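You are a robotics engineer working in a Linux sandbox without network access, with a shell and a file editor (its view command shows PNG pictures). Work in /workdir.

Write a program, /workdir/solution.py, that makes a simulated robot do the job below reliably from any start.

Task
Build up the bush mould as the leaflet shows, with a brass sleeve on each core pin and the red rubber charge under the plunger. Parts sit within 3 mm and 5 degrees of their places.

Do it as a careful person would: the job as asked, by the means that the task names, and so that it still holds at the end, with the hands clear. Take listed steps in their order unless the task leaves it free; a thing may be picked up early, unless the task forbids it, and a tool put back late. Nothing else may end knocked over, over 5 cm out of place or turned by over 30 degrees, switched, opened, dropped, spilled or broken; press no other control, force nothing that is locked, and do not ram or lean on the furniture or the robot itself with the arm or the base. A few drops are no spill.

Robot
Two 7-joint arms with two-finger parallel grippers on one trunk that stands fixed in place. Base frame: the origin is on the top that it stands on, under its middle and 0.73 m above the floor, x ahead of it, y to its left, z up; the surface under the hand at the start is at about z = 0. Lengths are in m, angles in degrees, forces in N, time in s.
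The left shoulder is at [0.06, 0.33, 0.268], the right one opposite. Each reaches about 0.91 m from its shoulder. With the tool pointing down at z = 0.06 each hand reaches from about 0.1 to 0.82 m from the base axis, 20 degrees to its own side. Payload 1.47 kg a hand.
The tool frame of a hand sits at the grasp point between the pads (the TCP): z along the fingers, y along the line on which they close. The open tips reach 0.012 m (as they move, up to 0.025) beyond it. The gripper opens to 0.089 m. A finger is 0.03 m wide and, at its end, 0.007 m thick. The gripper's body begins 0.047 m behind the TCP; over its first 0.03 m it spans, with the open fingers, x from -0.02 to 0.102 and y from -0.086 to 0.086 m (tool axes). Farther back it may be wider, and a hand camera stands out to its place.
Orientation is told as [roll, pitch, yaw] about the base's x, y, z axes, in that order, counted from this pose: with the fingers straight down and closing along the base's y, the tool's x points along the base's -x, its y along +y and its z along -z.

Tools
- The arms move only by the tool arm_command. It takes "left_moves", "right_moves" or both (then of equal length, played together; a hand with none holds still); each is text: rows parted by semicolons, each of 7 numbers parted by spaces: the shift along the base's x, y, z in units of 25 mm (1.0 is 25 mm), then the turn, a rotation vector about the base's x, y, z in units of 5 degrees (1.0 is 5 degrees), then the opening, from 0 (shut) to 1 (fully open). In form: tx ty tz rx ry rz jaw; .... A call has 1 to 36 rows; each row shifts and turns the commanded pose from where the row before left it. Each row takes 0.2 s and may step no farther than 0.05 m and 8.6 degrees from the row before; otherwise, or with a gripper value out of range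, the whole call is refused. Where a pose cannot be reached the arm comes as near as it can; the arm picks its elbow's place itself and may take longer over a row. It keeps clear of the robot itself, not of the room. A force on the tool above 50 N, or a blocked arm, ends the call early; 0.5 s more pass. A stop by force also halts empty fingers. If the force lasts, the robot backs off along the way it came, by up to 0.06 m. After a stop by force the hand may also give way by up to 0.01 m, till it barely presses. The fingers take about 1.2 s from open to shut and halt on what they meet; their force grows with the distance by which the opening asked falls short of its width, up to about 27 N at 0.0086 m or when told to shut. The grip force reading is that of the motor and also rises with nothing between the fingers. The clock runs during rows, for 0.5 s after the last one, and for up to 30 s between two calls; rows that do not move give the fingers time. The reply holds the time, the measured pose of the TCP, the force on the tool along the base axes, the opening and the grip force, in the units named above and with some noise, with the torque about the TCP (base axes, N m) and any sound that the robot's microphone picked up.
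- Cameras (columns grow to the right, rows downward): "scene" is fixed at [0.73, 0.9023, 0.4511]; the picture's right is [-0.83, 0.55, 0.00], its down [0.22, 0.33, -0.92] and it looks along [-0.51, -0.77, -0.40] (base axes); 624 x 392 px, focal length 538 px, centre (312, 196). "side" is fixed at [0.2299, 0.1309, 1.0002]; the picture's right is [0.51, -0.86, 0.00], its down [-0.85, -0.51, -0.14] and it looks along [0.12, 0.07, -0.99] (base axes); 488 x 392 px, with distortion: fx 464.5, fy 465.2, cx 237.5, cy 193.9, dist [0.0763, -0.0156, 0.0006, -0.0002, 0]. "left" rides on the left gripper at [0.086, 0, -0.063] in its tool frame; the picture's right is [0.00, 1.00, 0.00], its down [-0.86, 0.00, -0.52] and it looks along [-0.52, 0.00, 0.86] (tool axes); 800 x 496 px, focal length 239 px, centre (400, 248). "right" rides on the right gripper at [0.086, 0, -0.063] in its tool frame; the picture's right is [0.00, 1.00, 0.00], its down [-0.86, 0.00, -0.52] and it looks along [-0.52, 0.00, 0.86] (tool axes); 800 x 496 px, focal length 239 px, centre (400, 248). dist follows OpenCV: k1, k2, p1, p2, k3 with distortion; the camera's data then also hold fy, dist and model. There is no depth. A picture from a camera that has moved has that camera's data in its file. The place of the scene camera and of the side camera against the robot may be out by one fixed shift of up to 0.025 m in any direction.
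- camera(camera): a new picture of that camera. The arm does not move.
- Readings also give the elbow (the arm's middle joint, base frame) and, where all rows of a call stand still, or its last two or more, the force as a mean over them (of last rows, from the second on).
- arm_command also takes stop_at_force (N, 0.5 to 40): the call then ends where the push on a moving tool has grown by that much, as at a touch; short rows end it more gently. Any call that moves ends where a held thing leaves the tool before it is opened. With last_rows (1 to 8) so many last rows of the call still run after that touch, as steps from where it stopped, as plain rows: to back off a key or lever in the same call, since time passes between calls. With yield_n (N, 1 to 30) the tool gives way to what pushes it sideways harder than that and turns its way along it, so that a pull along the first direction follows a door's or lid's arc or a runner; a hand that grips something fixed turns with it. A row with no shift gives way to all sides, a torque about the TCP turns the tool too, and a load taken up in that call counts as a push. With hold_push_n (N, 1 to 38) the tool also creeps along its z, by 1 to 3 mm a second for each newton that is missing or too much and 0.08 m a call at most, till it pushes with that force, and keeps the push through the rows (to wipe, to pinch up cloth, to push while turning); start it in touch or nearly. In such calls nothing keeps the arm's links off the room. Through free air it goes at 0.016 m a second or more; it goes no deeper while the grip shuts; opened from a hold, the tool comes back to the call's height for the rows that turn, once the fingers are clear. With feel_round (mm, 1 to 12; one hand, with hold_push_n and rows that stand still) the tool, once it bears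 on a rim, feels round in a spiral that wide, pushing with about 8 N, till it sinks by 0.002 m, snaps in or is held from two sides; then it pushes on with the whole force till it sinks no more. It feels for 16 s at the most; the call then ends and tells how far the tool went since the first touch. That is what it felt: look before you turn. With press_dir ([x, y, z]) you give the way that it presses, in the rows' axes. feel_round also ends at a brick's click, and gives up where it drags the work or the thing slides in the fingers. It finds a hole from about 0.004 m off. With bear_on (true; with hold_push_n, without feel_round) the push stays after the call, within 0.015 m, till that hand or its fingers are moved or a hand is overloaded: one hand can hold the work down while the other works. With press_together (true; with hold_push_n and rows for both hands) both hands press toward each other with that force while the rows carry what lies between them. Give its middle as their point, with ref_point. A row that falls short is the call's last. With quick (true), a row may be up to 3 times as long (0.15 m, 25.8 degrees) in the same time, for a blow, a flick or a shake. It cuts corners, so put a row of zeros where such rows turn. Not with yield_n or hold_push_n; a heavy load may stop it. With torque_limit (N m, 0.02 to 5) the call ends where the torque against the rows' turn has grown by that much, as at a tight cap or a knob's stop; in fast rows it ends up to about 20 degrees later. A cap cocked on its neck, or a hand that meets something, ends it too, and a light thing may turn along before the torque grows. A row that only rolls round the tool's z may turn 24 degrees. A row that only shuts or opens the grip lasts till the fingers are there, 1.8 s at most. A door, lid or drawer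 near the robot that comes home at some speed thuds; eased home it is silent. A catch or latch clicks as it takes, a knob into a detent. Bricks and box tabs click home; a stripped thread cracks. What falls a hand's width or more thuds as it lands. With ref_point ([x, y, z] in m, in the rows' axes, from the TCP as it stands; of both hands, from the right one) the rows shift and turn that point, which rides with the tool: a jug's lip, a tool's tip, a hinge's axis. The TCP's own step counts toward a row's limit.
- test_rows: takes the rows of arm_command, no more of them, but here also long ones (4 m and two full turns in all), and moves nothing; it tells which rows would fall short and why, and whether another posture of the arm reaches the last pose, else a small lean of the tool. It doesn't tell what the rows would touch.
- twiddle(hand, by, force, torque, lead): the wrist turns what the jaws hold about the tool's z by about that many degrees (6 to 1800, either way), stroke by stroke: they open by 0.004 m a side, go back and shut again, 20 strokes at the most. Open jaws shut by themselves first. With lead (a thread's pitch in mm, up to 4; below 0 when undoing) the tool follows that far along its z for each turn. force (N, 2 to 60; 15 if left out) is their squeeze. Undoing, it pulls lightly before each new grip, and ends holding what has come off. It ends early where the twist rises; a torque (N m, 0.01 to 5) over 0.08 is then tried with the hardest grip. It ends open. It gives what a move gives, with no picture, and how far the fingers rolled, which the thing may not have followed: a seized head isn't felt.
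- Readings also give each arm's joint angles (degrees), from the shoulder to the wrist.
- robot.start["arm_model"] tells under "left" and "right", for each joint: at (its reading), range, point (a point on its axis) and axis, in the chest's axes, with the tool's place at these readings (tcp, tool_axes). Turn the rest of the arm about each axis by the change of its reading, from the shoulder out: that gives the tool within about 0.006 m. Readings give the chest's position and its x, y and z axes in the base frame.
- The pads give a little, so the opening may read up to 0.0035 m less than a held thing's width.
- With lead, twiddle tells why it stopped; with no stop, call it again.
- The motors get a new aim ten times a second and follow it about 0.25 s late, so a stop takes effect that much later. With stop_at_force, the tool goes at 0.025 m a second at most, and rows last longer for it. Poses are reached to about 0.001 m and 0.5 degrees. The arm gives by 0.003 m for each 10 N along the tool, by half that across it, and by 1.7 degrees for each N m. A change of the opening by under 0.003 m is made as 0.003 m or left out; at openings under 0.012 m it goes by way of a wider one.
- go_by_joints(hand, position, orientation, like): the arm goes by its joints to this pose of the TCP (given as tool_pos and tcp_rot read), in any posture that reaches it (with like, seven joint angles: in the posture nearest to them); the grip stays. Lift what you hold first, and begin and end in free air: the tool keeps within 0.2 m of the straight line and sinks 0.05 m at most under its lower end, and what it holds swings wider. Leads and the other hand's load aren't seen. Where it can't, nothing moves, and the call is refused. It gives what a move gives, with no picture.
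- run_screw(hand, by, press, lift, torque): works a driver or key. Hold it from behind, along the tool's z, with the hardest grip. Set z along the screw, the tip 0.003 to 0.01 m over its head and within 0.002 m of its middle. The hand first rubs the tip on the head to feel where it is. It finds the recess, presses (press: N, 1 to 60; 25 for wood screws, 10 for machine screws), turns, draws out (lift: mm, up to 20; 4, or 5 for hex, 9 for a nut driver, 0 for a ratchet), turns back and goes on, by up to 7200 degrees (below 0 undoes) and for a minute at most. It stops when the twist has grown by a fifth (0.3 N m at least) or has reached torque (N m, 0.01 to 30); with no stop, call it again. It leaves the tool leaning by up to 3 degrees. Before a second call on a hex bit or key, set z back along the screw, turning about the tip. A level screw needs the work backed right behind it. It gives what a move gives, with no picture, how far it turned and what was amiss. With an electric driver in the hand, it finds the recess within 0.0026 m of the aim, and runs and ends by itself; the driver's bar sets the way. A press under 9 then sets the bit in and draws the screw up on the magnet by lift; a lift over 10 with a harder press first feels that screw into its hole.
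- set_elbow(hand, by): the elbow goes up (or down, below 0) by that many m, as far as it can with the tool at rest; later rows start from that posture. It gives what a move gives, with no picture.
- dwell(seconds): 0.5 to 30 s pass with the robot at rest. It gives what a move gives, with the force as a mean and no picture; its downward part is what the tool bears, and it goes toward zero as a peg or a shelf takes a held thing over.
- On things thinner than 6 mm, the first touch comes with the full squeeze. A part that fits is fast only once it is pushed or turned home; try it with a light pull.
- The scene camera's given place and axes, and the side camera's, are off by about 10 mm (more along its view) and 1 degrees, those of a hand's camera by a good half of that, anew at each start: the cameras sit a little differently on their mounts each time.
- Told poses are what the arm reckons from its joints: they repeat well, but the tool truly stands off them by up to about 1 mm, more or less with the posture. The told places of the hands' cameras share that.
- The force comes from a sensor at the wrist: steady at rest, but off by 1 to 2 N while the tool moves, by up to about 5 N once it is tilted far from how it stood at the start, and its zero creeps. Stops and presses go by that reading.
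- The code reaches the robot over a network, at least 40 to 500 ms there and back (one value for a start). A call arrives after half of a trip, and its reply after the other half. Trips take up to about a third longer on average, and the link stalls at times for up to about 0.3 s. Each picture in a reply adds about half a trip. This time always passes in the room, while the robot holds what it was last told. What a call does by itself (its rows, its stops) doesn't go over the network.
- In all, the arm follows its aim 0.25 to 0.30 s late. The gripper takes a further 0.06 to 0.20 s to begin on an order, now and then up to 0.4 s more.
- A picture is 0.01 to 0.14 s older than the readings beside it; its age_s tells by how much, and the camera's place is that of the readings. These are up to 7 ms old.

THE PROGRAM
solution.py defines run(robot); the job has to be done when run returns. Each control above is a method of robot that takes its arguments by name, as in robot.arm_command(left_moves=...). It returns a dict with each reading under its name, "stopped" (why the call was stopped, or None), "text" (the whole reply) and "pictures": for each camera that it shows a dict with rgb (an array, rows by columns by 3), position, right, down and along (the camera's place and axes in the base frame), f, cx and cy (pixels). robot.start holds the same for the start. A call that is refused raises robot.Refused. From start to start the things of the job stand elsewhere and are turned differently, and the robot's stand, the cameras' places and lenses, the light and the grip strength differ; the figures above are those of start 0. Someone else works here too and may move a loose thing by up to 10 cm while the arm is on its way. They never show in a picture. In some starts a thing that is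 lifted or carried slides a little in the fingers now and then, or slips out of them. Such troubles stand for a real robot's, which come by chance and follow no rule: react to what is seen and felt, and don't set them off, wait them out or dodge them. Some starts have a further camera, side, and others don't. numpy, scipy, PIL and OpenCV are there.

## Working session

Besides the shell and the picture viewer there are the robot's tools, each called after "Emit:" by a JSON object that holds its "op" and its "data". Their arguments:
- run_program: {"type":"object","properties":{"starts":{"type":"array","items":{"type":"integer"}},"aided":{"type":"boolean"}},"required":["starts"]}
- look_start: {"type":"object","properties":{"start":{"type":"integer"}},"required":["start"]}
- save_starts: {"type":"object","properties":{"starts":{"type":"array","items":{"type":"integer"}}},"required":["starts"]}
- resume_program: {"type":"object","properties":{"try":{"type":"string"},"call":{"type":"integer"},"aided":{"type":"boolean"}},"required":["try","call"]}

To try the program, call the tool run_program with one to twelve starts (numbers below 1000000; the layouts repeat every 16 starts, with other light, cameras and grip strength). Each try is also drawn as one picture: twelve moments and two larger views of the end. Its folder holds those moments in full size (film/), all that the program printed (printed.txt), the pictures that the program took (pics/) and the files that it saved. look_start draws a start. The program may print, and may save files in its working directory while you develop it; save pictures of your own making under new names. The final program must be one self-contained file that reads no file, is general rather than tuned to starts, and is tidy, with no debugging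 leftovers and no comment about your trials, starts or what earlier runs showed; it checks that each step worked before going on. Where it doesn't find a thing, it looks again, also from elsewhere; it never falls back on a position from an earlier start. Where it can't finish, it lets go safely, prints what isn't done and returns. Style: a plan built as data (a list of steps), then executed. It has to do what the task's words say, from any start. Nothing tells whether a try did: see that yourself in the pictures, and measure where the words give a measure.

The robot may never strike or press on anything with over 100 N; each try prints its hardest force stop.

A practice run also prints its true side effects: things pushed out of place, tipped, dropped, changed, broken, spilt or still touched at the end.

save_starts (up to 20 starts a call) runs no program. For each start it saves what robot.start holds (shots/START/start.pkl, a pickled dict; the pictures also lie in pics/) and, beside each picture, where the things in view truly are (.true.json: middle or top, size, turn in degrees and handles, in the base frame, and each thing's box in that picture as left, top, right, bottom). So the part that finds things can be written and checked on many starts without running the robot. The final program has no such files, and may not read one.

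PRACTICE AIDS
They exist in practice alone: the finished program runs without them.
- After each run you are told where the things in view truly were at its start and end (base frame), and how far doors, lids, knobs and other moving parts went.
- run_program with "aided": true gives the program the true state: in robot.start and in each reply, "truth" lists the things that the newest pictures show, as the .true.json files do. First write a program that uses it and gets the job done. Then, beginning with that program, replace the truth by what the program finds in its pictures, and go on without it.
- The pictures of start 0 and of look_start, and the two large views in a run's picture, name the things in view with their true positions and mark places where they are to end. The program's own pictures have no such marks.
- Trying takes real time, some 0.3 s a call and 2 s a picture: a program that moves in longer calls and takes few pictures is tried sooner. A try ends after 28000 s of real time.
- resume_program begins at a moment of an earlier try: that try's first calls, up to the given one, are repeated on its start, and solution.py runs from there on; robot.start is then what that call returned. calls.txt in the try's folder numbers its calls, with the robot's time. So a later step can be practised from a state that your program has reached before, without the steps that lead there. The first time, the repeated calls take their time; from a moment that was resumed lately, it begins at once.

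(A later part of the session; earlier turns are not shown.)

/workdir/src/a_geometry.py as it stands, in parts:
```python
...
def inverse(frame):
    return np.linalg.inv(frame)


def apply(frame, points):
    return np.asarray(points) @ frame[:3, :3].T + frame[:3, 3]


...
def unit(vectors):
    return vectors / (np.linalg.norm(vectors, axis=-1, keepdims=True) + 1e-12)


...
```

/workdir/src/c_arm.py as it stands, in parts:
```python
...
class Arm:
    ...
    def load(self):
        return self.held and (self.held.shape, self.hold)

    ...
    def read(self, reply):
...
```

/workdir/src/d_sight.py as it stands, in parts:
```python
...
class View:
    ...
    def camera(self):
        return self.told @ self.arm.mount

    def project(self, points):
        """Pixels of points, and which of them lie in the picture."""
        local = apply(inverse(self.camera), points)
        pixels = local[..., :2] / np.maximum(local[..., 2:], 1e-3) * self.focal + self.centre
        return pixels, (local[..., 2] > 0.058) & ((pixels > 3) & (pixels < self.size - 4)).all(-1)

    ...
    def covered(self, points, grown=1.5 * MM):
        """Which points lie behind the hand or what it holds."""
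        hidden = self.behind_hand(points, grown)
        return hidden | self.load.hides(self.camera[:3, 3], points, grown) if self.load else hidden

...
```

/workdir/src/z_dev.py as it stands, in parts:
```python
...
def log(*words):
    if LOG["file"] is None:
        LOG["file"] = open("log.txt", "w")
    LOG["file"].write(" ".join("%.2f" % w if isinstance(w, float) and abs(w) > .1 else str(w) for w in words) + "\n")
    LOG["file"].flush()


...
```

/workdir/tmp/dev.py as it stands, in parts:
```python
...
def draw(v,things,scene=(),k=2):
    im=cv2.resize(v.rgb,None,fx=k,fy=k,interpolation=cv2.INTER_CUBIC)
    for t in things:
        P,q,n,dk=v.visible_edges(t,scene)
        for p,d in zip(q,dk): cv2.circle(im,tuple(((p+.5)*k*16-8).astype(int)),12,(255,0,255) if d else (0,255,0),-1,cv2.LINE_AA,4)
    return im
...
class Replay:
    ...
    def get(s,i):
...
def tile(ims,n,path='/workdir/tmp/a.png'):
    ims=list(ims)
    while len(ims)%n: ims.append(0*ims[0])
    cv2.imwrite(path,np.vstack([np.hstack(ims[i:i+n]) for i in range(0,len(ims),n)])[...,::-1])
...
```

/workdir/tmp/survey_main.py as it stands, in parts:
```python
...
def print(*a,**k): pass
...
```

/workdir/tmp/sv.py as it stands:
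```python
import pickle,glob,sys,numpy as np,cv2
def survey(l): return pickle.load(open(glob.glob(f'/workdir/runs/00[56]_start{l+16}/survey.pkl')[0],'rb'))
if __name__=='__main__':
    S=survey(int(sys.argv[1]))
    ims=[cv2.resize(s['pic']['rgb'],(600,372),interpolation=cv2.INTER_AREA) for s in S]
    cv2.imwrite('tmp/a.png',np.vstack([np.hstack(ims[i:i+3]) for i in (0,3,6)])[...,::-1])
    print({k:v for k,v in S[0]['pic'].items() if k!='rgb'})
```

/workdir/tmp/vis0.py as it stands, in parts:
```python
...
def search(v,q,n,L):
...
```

Emit:
{"op": "run_program", "data": {"starts": [3,8,1,5], "aided": true}}

```text
start 3: the program ran to its end; ended at 1040 s after 433 calls; force stops 0; side effects: tm pot is still touched; picture: runs/009_start3/film.png
truly, at the start (base frame, m): mould base middle [0.482, 0.206, 0.014], turned -140.0 degrees; core pin middle [0.417, 0.063, 0.026], turned 86.0 degrees; core pin middle [0.375, 0.066, 0.026], turned 86.0 degrees; core pin middle [0.333, 0.069, 0.026], turned 86.0 degrees; guide pin middle [0.4, 0.018, 0.036], turned 86.0 degrees; guide pin middle [0.344, 0.022, 0.036], turned 86.0 degrees; brass sleeve middle [0.355, 0.134, 0.013], turned -12.0 degrees; brass sleeve middle [0.226, 0.074, 0.013], turned -95.0 degrees; brass sleeve middle [0.292, 0.154, 0.013], turned -74.0 degrees; cavity plate middle [0.67, 0.201, 0.013], turned -93.0 degrees; transfer pot middle [0.618, -0.097, 0.012], turned -5.0 degrees; rubber charge middle [0.475, -0.062, 0.006], turned 140.0 degrees; mould plunger middle [0.546, 0.041, 0.014], turned -1.0 degrees; pin block middle [0.374, 0.043, 0.009], turned 176.0 degrees; mould leaflet middle [0.59, -0.279, 0.133], turned -179.0 degrees
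truly, at the end (base frame, m): mould base middle [0.485, 0.244, 0.014], turned -138.0 degrees; core pin middle [0.459, 0.221, 0.032], turned 101.0 degrees; core pin middle [0.485, 0.244, 0.032], turned 145.0 degrees; core pin middle [0.51, 0.267, 0.032], turned 166.0 degrees; guide pin middle [0.433, 0.199, 0.042], turned 99.0 degrees; guide pin middle [0.536, 0.291, 0.042], turned 134.0 degrees; brass sleeve middle [0.459, 0.221, 0.041], turned 66.0 degrees; brass sleeve middle [0.51, 0.267, 0.041], turned 19.0 degrees; brass sleeve middle [0.485, 0.244, 0.041], turned -2.0 degrees; cavity plate middle [0.484, 0.245, 0.041], turned 42.0 degrees; transfer pot middle [0.187, 0.601, 0.383], turned 65.0 degrees; rubber charge middle [0.475, -0.062, 0.006], turned 140.0 degrees; mould plunger middle [0.546, 0.041, 0.014], turned -1.0 degrees; mould leaflet middle [0.59, -0.279, 0.133], turned -179.0 degrees
guide pin 1: it doesn't go in
guide pin 1: it doesn't go in
guide pin 1: it doesn't go in
guide pin 1: it doesn't go in
guide pin 1: it doesn't go in
transfer pot: the base isn't where it was
transfer pot: the base isn't where it was
transfer pot: the base isn't where it was
transfer pot: the base isn't where it was
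transfer pot: the base isn't where it was
transfer pot: the base isn't where it was
transfer pot: the base isn't where it was
transfer pot: the base isn't where it was
not done: transfer pot

start 8: the program ran to its end; ended at 898 s after 373 calls; force stops 0; side effects: tm pot is still touched; picture: runs/009_start8/film.png
truly, at the start (base frame, m): mould base middle [0.384, 0.418, 0.014], turned 68.0 degrees; core pin middle [0.266, 0.237, 0.026], turned 120.0 degrees; core pin middle [0.229, 0.216, 0.026], turned 120.0 degrees; core pin middle [0.193, 0.194, 0.026], turned 120.0 degrees; guide pin middle [0.277, 0.19, 0.036], turned 120.0 degrees; guide pin middle [0.228, 0.162, 0.036], turned 120.0 degrees; brass sleeve middle [0.334, 0.113, 0.013], turned -42.0 degrees; brass sleeve middle [0.447, 0.266, 0.013], turned 105.0 degrees; brass sleeve middle [0.444, 0.315, 0.013], turned -42.0 degrees; cavity plate middle [0.537, 0.398, 0.013], turned -132.0 degrees; transfer pot middle [0.671, 0.358, 0.012], turned 79.0 degrees; rubber charge middle [0.536, 0.17, 0.006], turned 39.0 degrees; mould plunger middle [0.377, 0.598, 0.014], turned 61.0 degrees; mould leaflet middle [0.674, 0.065, 0.133], turned -134.0 degrees; pin block middle [0.241, 0.196, 0.009], turned -150.0 degrees; rubber puck middle [0.619, 0.583, 0.006], turned 135.0 degrees
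truly, at the end (base frame, m): mould base middle [0.378, 0.429, 0.014], turned 67.0 degrees; core pin middle [0.364, 0.398, 0.032], turned 167.0 degrees; core pin middle [0.377, 0.429, 0.032], turned -158.0 degrees; guide pin middle [0.351, 0.366, 0.042], turned 146.0 degrees; guide pin middle [0.403, 0.494, 0.042], turned -146.0 degrees; brass sleeve middle [0.39, 0.46, 0.041], turned 70.0 degrees; brass sleeve middle [0.377, 0.429, 0.041], turned 179.0 degrees; brass sleeve middle [0.365, 0.398, 0.041], turned -2.0 degrees; cavity plate middle [0.377, 0.43, 0.041], turned -112.0 degrees; transfer pot middle [0.186, 0.601, 0.382], turned 65.0 degrees; rubber charge middle [0.536, 0.17, 0.006], turned 39.0 degrees; mould plunger middle [0.377, 0.598, 0.014], turned 61.0 degrees
transfer pot: the base isn't where it was
transfer pot: the base isn't where it was
transfer pot: the base isn't where it was
transfer pot: the base isn't where it was
transfer pot: the base isn't where it was
transfer pot: the base isn't where it was
transfer pot: the base isn't where it was
transfer pot: the base isn't where it was
not done: transfer pot

start 1: the program ran to its end; ended at 1263 s after 507 calls; force stops 0; side effects: tm pot is still touched; picture: runs/009_start1/film.png
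truly, at the start (base frame, m): mould base middle [0.349, 0.196, 0.014], turned -141.0 degrees; core pin middle [0.199, 0.117, 0.026], turned 102.0 degrees; core pin middle [0.158, 0.108, 0.026], turned 102.0 degrees; core pin middle [0.117, 0.099, 0.026], turned 102.0 degrees; guide pin middle [0.195, 0.069, 0.036], turned 102.0 degrees; guide pin middle [0.14, 0.057, 0.036], turned 102.0 degrees; brass sleeve middle [0.287, 0.45, 0.013], turned -164.0 degrees; brass sleeve middle [0.48, 0.167, 0.013], turned -115.0 degrees; brass sleeve middle [0.203, 0.218, 0.013], turned 176.0 degrees; cavity plate middle [0.485, 0.332, 0.013], turned -117.0 degrees; transfer pot middle [0.587, 0.292, 0.012], turned -138.0 degrees; rubber charge middle [0.201, 0.342, 0.006], turned -99.0 degrees; mould plunger middle [0.444, 0.476, 0.014], turned 104.0 degrees; mould leaflet middle [0.547, 0.002, 0.133], turned -144.0 degrees; rubber puck middle [0.548, 0.513, 0.006], turned 135.0 degrees; pin block middle [0.163, 0.085, 0.009], turned -168.0 degrees
truly, at the end (base frame, m): mould base middle [0.358, 0.224, 0.014], turned -139.0 degrees; core pin middle [0.358, 0.224, 0.032], turned 119.0 degrees; core pin middle [0.384, 0.247, 0.032], turned -173.0 degrees; guide pin middle [0.306, 0.18, 0.042], turned 142.0 degrees; guide pin middle [0.41, 0.271, 0.042], turned 165.0 degrees; brass sleeve middle [0.384, 0.247, 0.041], turned -163.0 degrees; brass sleeve middle [0.333, 0.202, 0.041], turned -72.0 degrees; brass sleeve middle [0.358, 0.224, 0.041], turned -117.0 degrees; cavity plate middle [0.358, 0.225, 0.041], turned -139.0 degrees; transfer pot middle [0.186, 0.601, 0.379], turned -115.0 degrees; rubber charge middle [0.201, 0.342, 0.006], turned -99.0 degrees; mould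 plunger middle [0.444, 0.476, 0.014], turned 104.0 degrees
guide pin 1: it doesn't go in
guide pin 1: it doesn't go in
guide pin 1: it doesn't go in
guide pin 1: it doesn't go in
guide pin 2: the hand was stopped on its way up
guide pin 2: it doesn't go in
guide pin 2: it doesn't go in
guide pin 2: it doesn't go in
guide pin 2: it doesn't go in
guide pin 2: it doesn't go in
transfer pot: the base isn't where it was
transfer pot: the base isn't where it was
transfer pot: the base isn't where it was
transfer pot: the base isn't where it was
transfer pot: the base isn't where it was
transfer pot: the base isn't where it was
transfer pot: the base isn't where it was
transfer pot: the base isn't where it was
not done: transfer pot

start 5: the program ran to its end; ended at 1050 s after 370 calls; force stops 0; side effects: tm pot is still touched; picture: runs/009_start5/film.png
truly, at the start (base frame, m): mould base middle [0.59, 0.115, 0.014], turned 9.0 degrees; core pin middle [0.286, 0.027, 0.026], turned 115.0 degrees; core pin middle [0.248, 0.009, 0.026], turned 115.0 degrees; core pin middle [0.209, -0.009, 0.026], turned 115.0 degrees; guide pin middle [0.292, -0.021, 0.036], turned 115.0 degrees; guide pin middle [0.241, -0.044, 0.036], turned 115.0 degrees; brass sleeve middle [0.214, 0.187, 0.013], turned 106.0 degrees; brass sleeve middle [0.334, -0.139, 0.013], turned -67.0 degrees; brass sleeve middle [0.528, 0.209, 0.013], turned 169.0 degrees; cavity plate middle [0.444, -0.027, 0.013], turned 18.0 degrees; transfer pot middle [0.733, -0.064, 0.012], turned -85.0 degrees; rubber charge middle [0.401, 0.095, 0.006], turned -58.0 degrees; mould plunger middle [0.611, -0.012, 0.014], turned 44.0 degrees; pin block middle [0.257, -0.012, 0.009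], turned -155.0 degrees; mould leaflet middle [0.574, -0.274, 0.133], turned 177.0 degrees
truly, at the end (base frame, m): mould base middle [0.592, 0.17, 0.014], turned 18.0 degrees; core pin middle [0.56, 0.16, 0.032], turned 95.0 degrees; core pin middle [0.592, 0.17, 0.032], turned 109.0 degrees; core pin middle [0.624, 0.181, 0.032], turned -173.0 degrees; guide pin middle [0.526, 0.15, 0.042], turned 164.0 degrees; guide pin middle [0.657, 0.193, 0.042], turned 165.0 degrees; brass sleeve middle [0.624, 0.18, 0.041], turned 176.0 degrees; brass sleeve middle [0.592, 0.17, 0.041], turned -35.0 degrees; brass sleeve middle [0.56, 0.159, 0.041], turned -158.0 degrees; cavity plate middle [0.591, 0.171, 0.041], turned 18.0 degrees; transfer pot middle [0.184, 0.598, 0.374], turned 64.0 degrees; rubber charge middle [0.401, 0.095, 0.006], turned -58.0 degrees; mould plunger middle [0.611, -0.012, 0.014], turned 44.0 degrees; mould leaflet middle [0.574, -0.274, 0.133], turned 177.0 degrees
transfer pot: the base isn't where it was
transfer pot: the base isn't where it was
transfer pot: the base isn't where it was
transfer pot: the base isn't where it was
transfer pot: the base isn't where it was
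transfer pot: the base isn't where it was
transfer pot: the base isn't where it was
transfer pot: the base isn't where it was
not done: transfer pot
```

```bash
cd /workdir; grep -h "seen base\|====\|SETBACK\|underside" runs/009_start8/log.txt | cut -c1-120 | head -75
```

```text
==== core pin 1
seen base 0.84 (383.0 418.3 -0.0 | 67.9 0.0 0.0) moved 0.6
seen base 0.82 (383.4 418.0 0.0 | 67.9 0.0 0.0) moved 0.5
underside at 8 0.0265
underside at 8 0.0263
underside at None 0.0066
seen base 0.87 (383.3 418.0 -0.0 | 67.9 0.0 0.0) moved 0.2
seen base 0.76 (383.2 418.3 -0.0 | 67.8 0.0 0.0) moved 0.4
==== core pin 2
seen base 0.84 (383.3 417.9 -0.0 | 67.8 0.0 0.0) moved 0.5
seen base 0.83 (383.5 418.1 -0.0 | 67.8 0.0 0.0) moved 0.3
underside at 8 0.01
seen base 0.83 (383.7 418.1 0.0 | 67.8 0.0 0.0) moved 0.3
seen base 0.81 (383.3 418.2 0.0 | 67.8 0.0 0.0) moved 0.4
==== core pin 3
seen base 0.75 (383.0 418.0 -0.0 | 67.7 0.0 0.0) moved 0.5
seen base 0.78 (383.3 417.8 0.0 | 67.7 0.0 0.0) moved 0.4
underside at 8 0.0155
underside at 8 0.0155
underside at None 0.0083
seen base 0.77 (383.9 417.8 0.0 | 67.8 0.0 0.0) moved 0.8
seen base 0.77 (383.6 418.0 0.0 | 67.8 0.0 0.0) moved 0.4
==== sleeve 1
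seen base 0.81 (384.0 417.9 0.0 | 67.7 0.0 0.0) moved 0.7
seen base 0.82 (383.6 418.1 0.0 | 67.8 0.0 0.0) moved 0.6
underside at 8 0.0279
seen base 0.74 (383.6 418.2 0.0 | 67.8 0.0 0.0) moved 0.1
seen base 0.78 (383.8 418.1 0.0 | 67.7 0.0 0.0) moved 0.3
==== sleeve 2
seen base 0.81 (383.5 418.0 0.0 | 67.8 0.0 0.0) moved 0.4
seen base 0.85 (383.5 418.1 0.0 | 67.8 0.0 0.0) moved 0.1
underside at 8 0.0279
seen base 0.77 (383.8 418.1 0.0 | 67.9 0.0 0.0) moved 0.3
seen base 0.78 (383.3 417.9 0.0 | 67.7 0.0 0.0) moved 0.8
==== sleeve 3
seen base 0.80 (383.3 417.9 0.0 | 67.8 0.0 0.0) moved 0.2
seen base 0.83 (383.5 417.8 0.0 | 67.7 0.0 0.0) moved 0.3
underside at 8 0.0276
seen base 0.78 (383.3 417.8 0.0 | 67.4 0.0 0.0) moved 0.6
seen base 0.76 (383.2 418.0 0.0 | 67.5 0.0 0.0) moved 0.3
==== guide pin 1
seen base 0.77 (382.9 418.9 0.0 | 67.8 0.0 0.0) moved 1.3
seen base 0.80 (382.6 418.7 0.0 | 67.6 0.0 0.0) moved 0.6
underside at 8 0.0286
underside at 8 0.0285
underside at None 0.0101
seen base 0.80 (383.1 418.4 0.0 | 67.8 0.0 0.0) moved 0.9
seen base 0.78 (383.0 418.4 0.0 | 67.8 0.0 0.0) moved 0.1
==== guide pin 2
seen base 0.80 (382.9 418.0 0.0 | 67.8 0.0 0.0) moved 0.5
seen base 0.72 (383.3 417.5 0.0 | 67.8 0.0 0.0) moved 0.7
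underside at 8 0.0088
seen base 0.79 (383.5 417.6 0.0 | 67.9 0.0 0.0) moved 0.3
seen base 0.72 (383.4 417.6 -0.0 | 67.8 0.0 0.0) moved 0.2
==== cavity plate
seen base 0.78 (383.5 418.2 0.0 | 67.8 0.0 0.0) moved 0.7
underside at 8 0.0288
seen base 0.80 (383.4 417.7 0.0 | 67.9 0.0 0.0) moved 0.7
seen base 0.85 (383.1 417.7 -0.0 | 67.7 0.0 0.0) moved 0.6
==== transfer pot
seen base 0.81 (382.7 418.2 -0.0 | 67.7 0.0 0.0) moved 0.6
underside at 8 0.0543
SETBACK the base isn't where it was
seen base 0.54 (383.0 418.2 0.0 | 67.8 0.0 0.0) moved 0.4
seen base 0.79 (382.8 418.2 -0.0 | 67.8 0.0 0.0) moved 0.2
underside at 8 0.0543
SETBACK the base isn't where it was
seen base 0.55 (382.8 418.1 -0.0 | 67.8 0.0 0.0) moved 0.2
seen base 0.78 (382.6 418.2 0.0 | 67.8 0.0 0.0) moved 0.3
underside at 8 0.0544
SETBACK the base isn't where it was
seen base 0.54 (382.9 418.2 -0.0 | 67.9 0.0 0.0) moved 0.5
seen base 0.79 (382.6 418.2 -0.0 | 67.8 0.0 0.0) moved 0.4
underside at 8 0.0544
SETBACK the base isn't where it was
```

```bash
cd /workdir; sed -n '/==== core pin 1/,/==== core pin 2/p' runs/009_start8/log.txt | cut -c1-175 | tail -42; sed -n '/==== transfer pot/,$p' runs/009_start8/log.txt | grep -v '^    ' | cut -c1-200 | sed -n 14,30p
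```

```text
seen pin block 0.77 (240.1 195.9 0.0 | -149.7 0.0 0.0) moved 0.2
    96.4 l (266.3 235.3 85.7 | 135.4 -6.9 0.1) F[0.3, 0.0, 0.0] T[-0.01, 0.03, 0.0] w24.1 g0 j[-14, 169, -9] 
    view 15
seen pin block 0.72 (240.0 195.9 0.0 | -149.7 0.0 0.0) moved 0.2
    100.0 l (266.2 235.1 58.0 | 135.4 -6.9 0.1) F[0.3, 0.0, 0.0] T[-0.02, 0.02, 0.0] w24.1 g0 j[-14, 171, -9] 
at pick (0.3 0.2 -0.2 | -0.1 0.1 -0.1)
    102.0 l (266.3 235.0 58.0 | 135.4 -6.9 0.1) F[0.5, 0.0, 0.1] T[-0.01, 0.02, 0.0] w10.1 g28 j[-14, 171, -9] 
    view 16
hold (0.43, '(-0.3 0.8 -0.0 | 0.0 0.0 -0.0)') (0.48, '(-1.5 0.5 0.9 | -0.0 -12.8 0.0)')
SLID
   true-est [6.9, -0.1, -1.7] tilt true 1 est 12.9
    105.4 l (266.5 235.6 152.8 | 135.4 -6.9 0.1) F[0.5, 0.1, -0.4] T[-0.02, 0.05, -0.01] w10.1 g28 j[-13, 163, -9] 
    108.4 l (370.6 387.4 152.6 | -172.5 5.9 0.0) F[-0.1, -0.1, -0.1] T[0.0, -0.03, 0.0] w10.1 g28 j[-25, 158, 11] 
    view 17
hold (0.49, '(0.0 0.0 0.1 | 0.0 0.0 0.0)') (0.49, '(-0.1 0.0 0.3 | 0.0 3.4 0.1)')
   true-est [6.8, 0.3, -1.6] tilt true 13 est 0.3
seen base 0.84 (383.0 418.3 -0.0 | 67.9 0.0 0.0) moved 0.6
    112.5 l (370.7 386.8 94.4 | -172.0 5.9 0.0) F[0.0, 0.1, 0.0] T[-0.02, -0.01, 0.0] w10.1 g28 j[-28, 163, 11] 
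    view 18
hold (0.56, '(0.0 -0.1 0.0 | 0.0 0.0 0.1)') (0.56, '(0.0 -0.0 0.1 | 0.0 1.9 0.1)')
SLID
   true-est [5.8, -0.1, -1.4] tilt true 13 est 1.9
seen base 0.82 (383.4 418.0 0.0 | 67.9 0.0 0.0) moved 0.5
    114.7 l (370.9 387.2 87.1 | -172.0 3.6 0.1) F[0.0, 0.0, -0.2] T[-0.01, -0.02, -0.01] w10.1 g28 j[-29, 162, 9] 
at mouth (-0.2 -0.1 -0.9 | -0.1 -0.4 0.0)
    116.8 l (371.4 387.5 81.7 | -172.0 3.7 0.1) F[0.1, 0.1, 0.4] T[-0.03, -0.04, -0.01] w10.1 g28 j[-30, 162, 9] stopped in row 7 (left hand): the force on the tool changed by
underside at 8 0.0265
    118.3 l (371.4 387.2 81.5 | -172.0 3.7 0.1) F[-0.2, -0.1, 0.4] T[-0.03, -0.02, 0.0] w10.1 g29 j[-29, 162, 9] stopped in row 4 (left hand): the force on the tool changed by
underside at 8 0.0263
    128.0 l (368.5 385.9 61.8 | -172.1 3.8 0.1) F[0.0, 0.2, 1.0] T[0.0, -0.01, 0.0] w10.1 g28 j[-30, 163, 8] stopped in row 3 (left hand): it sank and bears again, or is held 
STOPPED stopped in row 3 (left hand): it sank and bears again, or is held from two sides; the commanded pose is now the measured one
underside at None 0.0066
    view 19
seen base 0.87 (383.3 418.0 -0.0 | 67.9 0.0 0.0) moved 0.2
before release (-2.1 2.1 -3.4 | 120.0 -0.2 -0.0)
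    130.2 l (368.5 385.8 61.7 | -172.1 3.8 0.1) F[-0.1, 0.0, 0.3] T[-0.01, -0.01, 0.0] w17.6 g0 j[-30, 163, 8] 
    133.1 l (368.7 385.7 104.3 | -172.1 4.0 0.1) F[-0.1, 0.1, 0.1] T[-0.03, -0.03, -0.02] w17.6 g0 j[-27, 161, 10] 
    view 20
seen base 0.76 (383.2 418.3 -0.0 | 67.8 0.0 0.0) moved 0.4
placed (-0.2 -0.1 0.9 | -0.0 -0.1 0.0) 0.65
    135.5 l (368.6 385.6 124.1 | -172.1 4.0 0.1) F[-0.1, 0.0, 0.0] T[-0.02, -0.03, -0.01] w17.6 g0 j[-26, 160, 10] 
==== core pin 2
   true-est [0.2, -0.1, -0.0] tilt true 0 est 0.0
at mouth (-0.2 -0.1 0.4 | 0.1 -0.0 -0.1)
underside at 8 0.0543
   doubt base 0.08190471961874347 (384.0 421.5 0.0 | 67.1 0.0 0.0)
   search [(0.02, 0.09, '(265.1 481.2 0.0 | 44.8 0.0 0.0)'), (0.01, 0.05, '(505.5 347.7 0.0 | 133.9 0.0 0.0)')]
SETBACK the base isn't where it was
   doubt base 0.54 (383.0 418.2 -0.0 | 67.8 0.0 0.0)
   search [(0.34, 0.68, '(383.0 418.2 0.0 | 67.8 0.0 0.0)'), (0.09, 0.28, '(370.0 386.4 -0.0 | 67.4 0.0 0.0)')]
seen base 0.54 (383.0 418.2 0.0 | 67.8 0.0 0.0) moved 0.4
hold (0.82, '(0.1 0.0 -0.1 | -0.0 -0.3 0.1)') (0.71, '(0.1 0.0 -0.1 | -0.0 -0.3 0.1)')
   true-est [0.1, -0.0, -0.1] tilt true 0 est 0.1
hold (0.84, '(0.1 0.0 -0.0 | -0.0 -0.3 0.1)') (0.72, '(0.1 0.0 -0.0 | -0.0 -0.3 0.1)')
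   true-est [-0.3, -0.4, 0.3] tilt true 1 est 0.5
seen base 0.79 (382.8 418.2 -0.0 | 67.8 0.0 0.0) moved 0.2
hold (0.85, '(0.0 0.0 -0.0 | 0.0 -0.3 0.1)') (0.74, '(0.1 0.0 -0.0 | 0.0 -0.3 0.1)')
   true-est [-0.0, -0.1, 0.7] tilt true 0 est 0.1
at mouth (-0.4 -0.2 0.1 | 0.0 0.3 0.4)
```

```bash
cd /workdir; for s in 3 8 1 5; do echo start $s; grep -A1 "SLID\|====" runs/009_start$s/log.txt | grep "true-est\|====" | tr '\n' ' ' | sed 's/====/\n/g' | grep true | cut -c1-200; done
cat > tmp/t21.py <<'E'
exec(open('/workdir/tmp/dev.py').read())
ims=[]
for run in ('009_start8','009_start3','009_start1','009_start5'):
    R=Replay(run); got={}
    for i,m in enumerate(R.meta):
        h=[n for n,p,ho,hd in m['scene'] if hd]
        if h and h[0] in ('core pin','guide pin','brass sleeve'):
            got.setdefault(h[0],[]).append(i)
    for n,ks in (('core pin',(0,1,2)),('guide pin',(0,1,2))):
        for k in ks:
            v,sc,held=R.get(got[n][k]); held.pose=v.tool@R.meta[got[n][0]]['firm']
            im=draw(v,[held],(),4); c=(v.project(held.middle)[0]*4).astype(int)
            ims.append(im[c[1]-210:c[1]+190,c[0]-150:c[0]+150])
tile(ims,6)
E
python tmp/t21.py
```

```text
start 3
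 core pin 1    true-est [3.8, 1.1, 0.2] tilt true 1 est 11.0 
 core pin 2    true-est [3.4, -0.4, 0.6] tilt true 1 est 11.8 
 core pin 3    true-est [2.5, 0.5, 1.3] tilt true 1 est 12.1    true-est [-0.4, -0.1, 0.1] tilt true 12 est 13.7 
 guide pin 1    true-est [5.1, 0.4, -1.4] tilt true 0 est 5.0    true-est [3.1, 0.0, -2.4] tilt true 5 est 8.0    true-est [4.1, -0.1, -3.3] tilt true 5 est 1.6    true-est [4.2, 0.0, -3.5] tilt true 
 guide pin 2    true-est [4.7, 0.1, -2.1] tilt true 1 est 4.6 
start 8
 core pin 1    true-est [6.9, -0.1, -1.7] tilt true 1 est 12.9    true-est [5.8, -0.1, -1.4] tilt true 13 est 1.9 
 core pin 3    true-est [6.8, -0.5, -1.4] tilt true 1 est 13.5    true-est [2.2, 0.3, -1.8] tilt true 13 est 15.9 
 guide pin 1    true-est [5.1, -0.1, -0.9] tilt true 0 est 5.8    true-est [0.5, -0.9, 0.6] tilt true 6 est 5.3 
 guide pin 2    true-est [5.4, -0.3, -1.1] tilt true 0 est 5.6    true-est [2.1, 0.6, -1.8] tilt true 6 est 7.6 
start 1
 core pin 1    true-est [4.1, 1.0, 0.7] tilt true 1 est 11.2 
 core pin 2    true-est [3.5, 1.4, 1.1] tilt true 1 est 12.0    true-est [1.0, 0.5, 0.4] tilt true 12 est 13.9 
 core pin 3    true-est [5.2, 0.7, -0.0] tilt true 0 est 13.8    true-est [0.4, 0.3, -0.4] tilt true 14 est 14.8 
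 guide pin 1    true-est [7.4, 1.3, -3.2] tilt true 1 est 4.8    true-est [5.4, 0.8, -4.8] tilt true 5 est 8.0    true-est [6.3, 0.5, -5.1] tilt true 7 est 3.2    true-est [6.9, 0.6, -5.7] tilt true 1
 guide pin 2    true-est [7.2, 0.9, -2.9] tilt true 0 est 4.7    true-est [8.1, 0.8, -3.5] tilt true 1 est 3.8    true-est [5.9, 0.6, -4.4] tilt true 4 est 7.6    true-est [6.3, 0.3, -5.8] tilt true 6
 cavity plate    true-est [-0.0, 0.4, 1.2] tilt true 0 est 0.3 
 transfer pot    true-est [0.4, -0.4, -0.2] tilt true 0 est 0.5 
start 5
 core pin 1    true-est [4.7, -0.7, 0.9] tilt true 1 est 10.5    true-est [0.7, -1.4, -0.3] tilt true 10 est 13.4 
 core pin 2    true-est [4.5, -0.7, 0.8] tilt true 1 est 10.8    true-est [1.7, -1.5, -1.3] tilt true 11 est 12.7 
 core pin 3    true-est [4.1, -0.2, 0.5] tilt true 1 est 10.3    true-est [-1.7, -0.7, -0.2] tilt true 10 est 1.0 
 guide pin 1    true-est [5.1, -1.0, 0.0] tilt true 1 est 5.9    true-est [4.7, 0.2, -2.7] tilt true 6 est 7.9 
 guide pin 2    true-est [5.6, -1.0, -1.3] tilt true 0 est 4.9 
```

View /workdir/tmp/a.png

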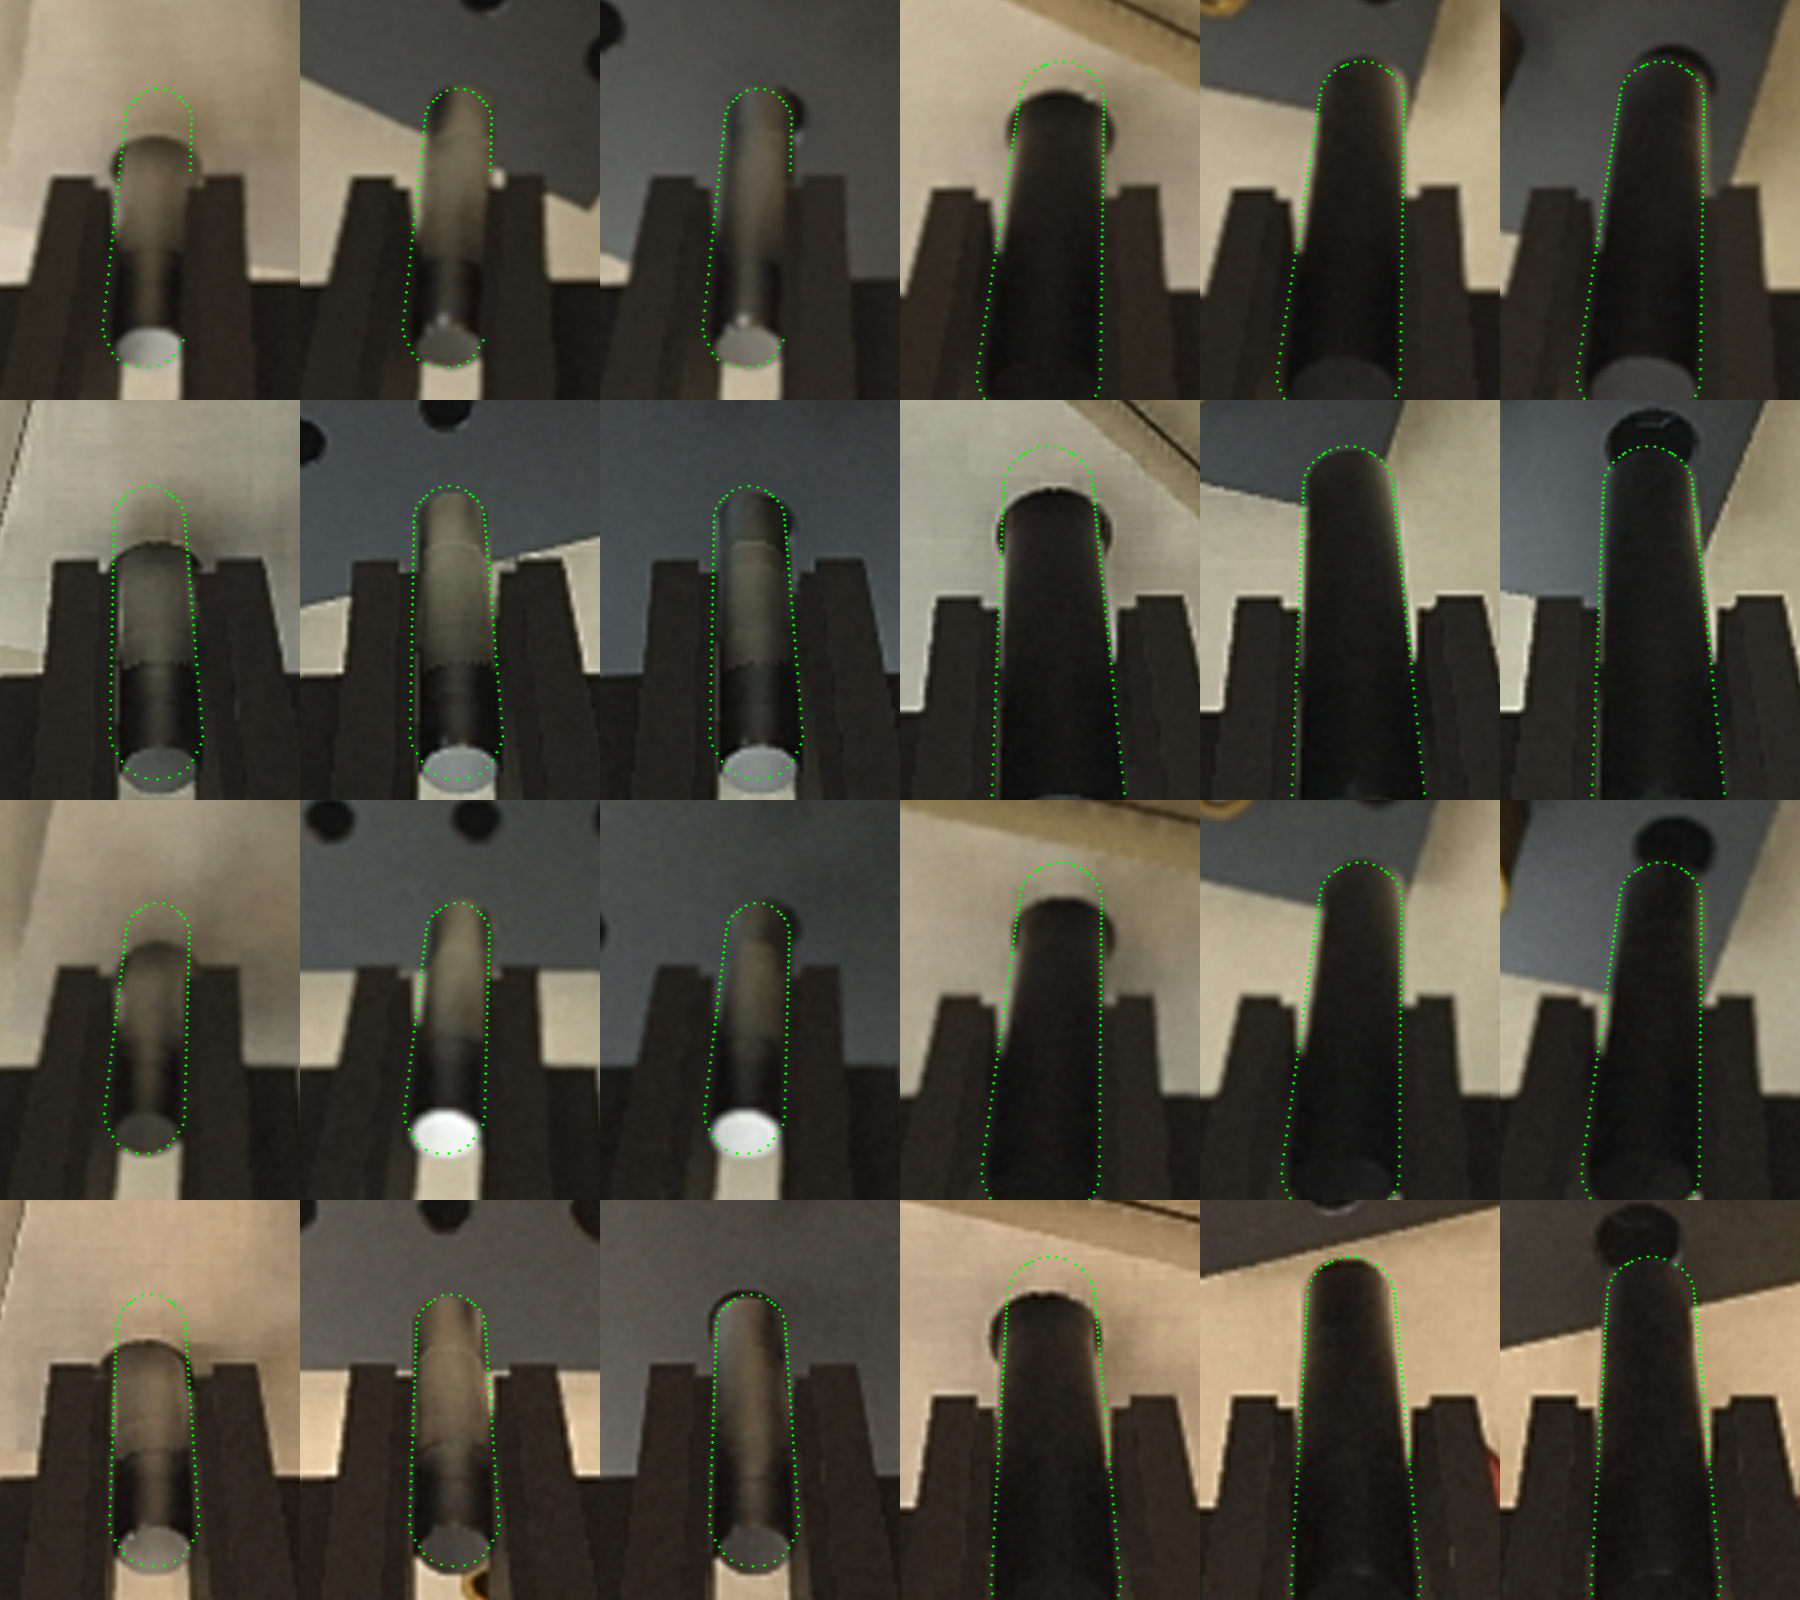

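```bash
cd /workdir; grep -h "seen base\|====\|SETBACK\|underside" runs/009_start5/log.txt | awk '/seen base/{ if ($NF>1.5) print; next} {print}' | cut -c1-100 | head -50 | paste - - | cut -c1-170; sed -n '/==== transfer pot/,$p' runs/009_start5/log.txt | grep -v '^    ' | cut -c1-180 | head -14
```

```text
==== core pin 1	underside at 8 0.0103
==== core pin 2	underside at 8 0.0092
==== core pin 3	underside at 8 0.0215
underside at 8 0.0214	underside at None 0.0163
underside at 12 0.0101	==== sleeve 1
underside at 8 0.028	==== sleeve 2
underside at 8 0.0279	==== sleeve 3
underside at 8 0.0275	==== guide pin 1
seen base 0.84 (589.1 115.9 -0.0 | 9.6 0.0 0.0) moved 1.7	underside at 8 0.0148
underside at 8 0.0147	underside at None 0.008
==== guide pin 2	underside at 8 0.0258
underside at 8 0.0257	underside at None 0.0057
==== cavity plate	underside at 8 0.0288
seen base 0.67 (590.2 114.4 -0.0 | 10.3 0.0 0.0) moved 1.6	==== transfer pot
underside at 8 0.0548	SETBACK the base isn't where it was
underside at 8 0.0547	SETBACK the base isn't where it was
underside at 8 0.0547	SETBACK the base isn't where it was
underside at 8 0.0547	SETBACK the base isn't where it was
underside at 8 0.0547	SETBACK the base isn't where it was
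underside at 8 0.0547	SETBACK the base isn't where it was
underside at 8 0.0548	SETBACK the base isn't where it was
underside at 8 0.0547	SETBACK the base isn't where it was
==== transfer pot
grip left 3.56 (6.7 0.0 34.7 | 0.0 28.0 0.0) 0 0.068 0
seen transfer pot 0.88 (731.7 -63.1 -0.0 | 95.7 0.0 0.0) moved 1.2
seen transfer pot 0.86 (731.8 -63.3 -0.0 | 95.7 0.0 0.0) moved 0.3
at pick (-0.7 -0.5 -0.6 | 0.2 0.1 0.2)
hold (0.86, '(-0.3 -0.2 -0.1 | -0.1 -0.0 -0.1)') (0.74, '(-0.2 -0.2 -0.2 | -0.1 -0.2 -0.1)')
   true-est [1.1, -1.2, 0.1] tilt true 0 est 0.3
hold (0.83, '(0.0 -0.0 0.1 | 0.0 -0.1 -0.0)') (0.71, '(0.1 -0.1 0.1 | 0.0 -0.2 -0.0)')
   true-est [1.7, 0.0, 1.1] tilt true 1 est 0.1
hold (0.82, '(0.0 -0.0 0.1 | 0.0 -0.1 -0.0)') (0.7, '(0.1 -0.0 0.2 | 0.0 -0.3 -0.0)')
   true-est [1.2, -0.4, 1.3] tilt true 1 est 0.1
seen base 0.74 (589.0 114.8 -0.0 | 9.9 0.0 0.0) moved 0.9
hold (0.86, '(-0.0 -0.0 0.1 | 0.0 -0.1 -0.0)') (0.74, '(0.0 -0.0 0.1 | 0.0 -0.2 -0.1)')
   true-est [1.1, 0.7, 0.7] tilt true 1 est 0.3
```

```bash
cd /workdir; for s in 5 8 3 1; do python - $s <<'E'
import pickle,sys
M=pickle.load(open(f'/workdir/runs/009_start{sys.argv[1]}/views.pkl','rb'))
last=None;out=[]
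for i,m in enumerate(M):
    for t in m['truth']:
        if t['name']=='mould base':
            c=t['centre'][:2]
            if last is None or abs(c[0]-last[0])+abs(c[1]-last[1])>.0025: out.append((i,c,t['yaw'],[n for n,p,h,hd in m['scene'] if hd])); last=c
print(sys.argv[1],len(M),out[:8],out[-1])
E
done; tail -12 runs/009_start5/log.txt | cut -c1-200
```

```text
5 134 [(0, [0.59, 0.115], 9.0, [])] (0, [0.59, 0.115], 9.0, [])
8 134 [(0, [0.384, 0.418], 68.0, [])] (0, [0.384, 0.418], 68.0, [])
3 144 [(0, [0.482, 0.206], -140.0, [])] (0, [0.482, 0.206], -140.0, [])
1 158 [(0, [0.349, 0.196], -141.0, [])] (0, [0.349, 0.196], -141.0, [])
    1025.1 l (580.9 113.3 112.7 | -171.0 29.1 0.0) F[-0.2, 0.2, -4.3] T[-0.04, 0.02, 0.03] w54.0 g28 j[-60, 126, 18] 
    1027.2 l (581.8 112.4 112.4 | -170.8 28.9 -0.5) F[-0.1, -0.2, -4.4] T[0.0, 0.03, 0.06] w54.0 g28 j[-60, 126, 19] 
    1029.2 l (581.1 113.6 112.5 | -170.9 28.3 -0.0) F[-0.2, 0.0, -4.1] T[-0.01, 0.04, 0.05] w54.0 g28 j[-60, 126, 18] 
    1031.2 l (581.4 113.4 112.2 | -171.0 28.7 -0.3) F[-0.3, 0.1, -4.0] T[-0.03, 0.03, 0.04] w54.0 g28 j[-60, 126, 18] 
at mouth (-0.1 -0.2 0.1 | 0.1 -0.0 0.0)
    1036.1 l (582.0 113.3 90.0 | -170.8 29.0 0.0) F[-0.2, 0.0, -3.2] T[0.0, -0.08, 0.01] w54.0 g27 j[-55, 126, 17] stopped in row 19 (left hand): the force on the tool changed by as much as was asked;
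underside at 8 0.0547
    view 133
   doubt base 6.397692159941747e-10 (588.4 114.9 -0.0 | 10.0 0.0 0.0)
   search [(0.02, 0.09, '(677.9 45.1 0.0 | 33.3 0.0 0.0)'), (0.02, 0.09, '(690.3 -8.2 0.0 | 48.7 0.0 0.0)')]
SETBACK the base isn't where it was
    1049.3 l (186.2 602.1 400.4 | -115.3 -0.2 -0.1) F[-0.1, 0.1, -4.5] T[0.0, -0.01, 0.04] w54.0 g28 j[-158, 117, -15] 
```

```bash
cd /workdir; for s in 5 8 3 1; do python - $s <<'E'
import re,sys
out=[];cur=None
for l in open(f'/workdir/runs/009_start{sys.argv[1]}/log.txt'):
    if l.startswith('===='): cur=[l[5:].strip()[:9],[]];out.append(cur)
    m=re.search(r'j\[(-?\d+), (-?\d+), (-?\d+)\]',l)
    if m and cur: cur[1].append(int(m[1]))
print(sys.argv[1],[(n,min(v),max(v)) for n,v in out])
E
done; grep -h "at mouth\|at pick" runs/009_start*/log.txt | tr -d '(|)' | awk '{e=sqrt($3*$3+$4*$4); k=$2; n[k]++; s[k]+=e*e; if(e>m[k])m[k]=e} END{for(k in n) print k,n[k],sqrt(s[k]/n[k]),m[k]}'; grep -h "placed" runs/009_start*/log.txt | cut -c8-70 | paste - - - | column -t -s$'\t'; grep -h "calibrate\|found" runs/009_start[15]/log.txt | cut -c1-150
```

```text
5 [('core pin ', -17, 12), ('core pin ', -22, 1), ('core pin ', -28, -7), ('sleeve 1', -26, -22), ('sleeve 2', -24, -9), ('sleeve 3', -24, -12), ('guide pin', -24, -3), ('guide pin', -20, 2), ('cavity pl', -27, -19), ('transfer ', -158, 13)]
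8 [('core pin ', -49, -5), ('core pin ', -29, -8), ('core pin ', -29, -2), ('sleeve 1', -16, -14), ('sleeve 2', -18, -12), ('sleeve 3', -20, 1), ('guide pin', -25, -3), ('guide pin', -28, -1), ('cavity pl', -26, -17), ('transfer ', -45, 12)]
3 [('core pin ', -5, 16), ('core pin ', 12, 21), ('core pin ', 11, 21), ('sleeve 1', 17, 21), ('sleeve 2', 14, 20), ('sleeve 3', 11, 30), ('guide pin', 14, 30), ('guide pin', 9, 28), ('cavity pl', -4, 20), ('transfer ', -18, 23)]
1 [('core pin ', -37, 8), ('core pin ', -28, 3), ('core pin ', -16, 5), ('sleeve 1', -13, -3), ('sleeve 2', -18, -12), ('sleeve 3', -43, -7), ('guide pin', -8, 3), ('guide pin', -14, 30), ('cavity pl', -9, 7), ('transfer ', -28, 38)]
mouth 82 0.380789 1.16619
pick 41 0.58058 1.00499
found base (348.4 196.1 0.0 | 39.0 0.0 0.0) [0.62, 0.23, 0.23]
found pin block (162.4 85.5 0.0 | -167.7 0.0 0.0) [0.46, 0.14, 0.09]
found leaflet (546.4 -3.9 -0.0 | -147.5 0.0 0.0) [0.13, 0.05, 0.04]
found transfer pot (586.9 292.0 0.0 | 41.8 0.0 0.0) [0.71, 0.31, 0.16]
found cavity plate (485.3 332.3 0.0 | 62.6 0.0 0.0) [0.61, 0.25, 0.24]
found rubber charge (200.6 342.3 -0.0 | 80.7 0.0 0.0) [0.65, 0.18, 0.15]
found plunger (444.6 476.2 0.0 | 103.8 0.0 0.0) [0.47, 0.21, 0.15]
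found brass sleeve (480.1 167.2 0.0 | 0.0 0.0 0.0) [0.5, 0.5, 0.48, 0.14, 0.14]
found brass sleeve (201.3 219.0 -0.0 | 0.0 0.0 -0.0) [0.5, 0.48, 0.14, 0.14]
found brass sleeve (286.1 451.1 0.0 | 0.0 0.0 0.0) [0.48, 0.14, 0.14]
calibrate left (7.2 -0.6 -9.9 | -0.2 0.2 0.6) (348.6 196.0 -0.0 | 39.1 -0.1 -0.1) [0.87, 0.85, 0.88, 0.9, 0.87]
found base (589.0 116.1 0.0 | 9.5 0.0 0.0) [0.62, 0.2, 0.18]
found pin block (256.3 -11.0 0.0 | -155.1 0.0 0.0) [0.5, 0.18, 0.1]
found leaflet (572.5 -270.4 0.0 | 175.6 0.0 0.0) [0.19, 0.1, 0.06]
found transfer pot (731.3 -62.4 0.0 | 95.5 0.0 0.0) [0.7, 0.21, 0.2]
found cavity plate (443.0 -25.5 0.0 | 18.4 0.0 0.0) [0.59, 0.23, 0.21]
found rubber charge (399.3 96.0 0.0 | 122.2 0.0 0.0) [0.71, 0.14, 0.13]
found plunger (609.1 -11.5 -0.0 | 43.7 0.0 0.0) [0.54, 0.15, 0.13]
found brass sleeve (212.4 187.6 0.0 | -0.0 0.0 0.0) [0.57, 0.56, 0.52, 0.16, 0.15]
found brass sleeve (332.3 -138.1 0.0 | -0.0 0.0 -0.0) [0.56, 0.52, 0.16, 0.15]
found brass sleeve (526.2 210.3 0.0 | -0.0 0.0 -0.0) [0.52, 0.16, 0.15]
calibrate left (-1.4 3.9 2.7 | -0.2 0.4 0.1) (589.2 115.6 -0.0 | 9.6 -0.0 0.1) [0.91, 0.85, 0.87, 0.89, 0.85]bash: column: command not found
```

```bash
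cd /workdir; cat > tmp/t22.py <<'E'
exec(open('/workdir/tmp/dev.py').read())
ims=[]
def zoom(v,p,k=10,w=24,h=34):
    c=v.project(p)[0].astype(int); im=v.rgb[c[1]-h:c[1]+h,c[0]-w:c[0]+w]
    return cv2.resize((255*(im/255.)**0.6).astype(np.uint8),None,fx=k,fy=k,interpolation=cv2.INTER_CUBIC)
R=Replay('009_start3')
for name in ('core pin','guide pin'):
    best=[]
    for i in range(14,110):
        v,sc,held=R.get(i)
        for t in sc:
            if t.shape.name==name and t is not held:
                top=apply(t.pose,(0,0,t.shape.height)); px,seen=v.project(top); d=top-v.camera[:3,3]
                if seen and 40<px[0]<760 and 40<px[1]<456 and not v.covered(top[None],0.008)[0]:
                    best.append((apply(inverse(v.camera),top)[2]*(1+abs(unit(d)[2])),i,top))
    best.sort(key=lambda b:b[0]); used=set(); n=0
    for _,i,top in best:
        if i in used: continue
        used.add(i); ims.append(zoom(R.get(i)[0],top)); n+=1
        if n==4: break
tile(ims,4)
E
python tmp/t22.py
```

```text
(no output)
```

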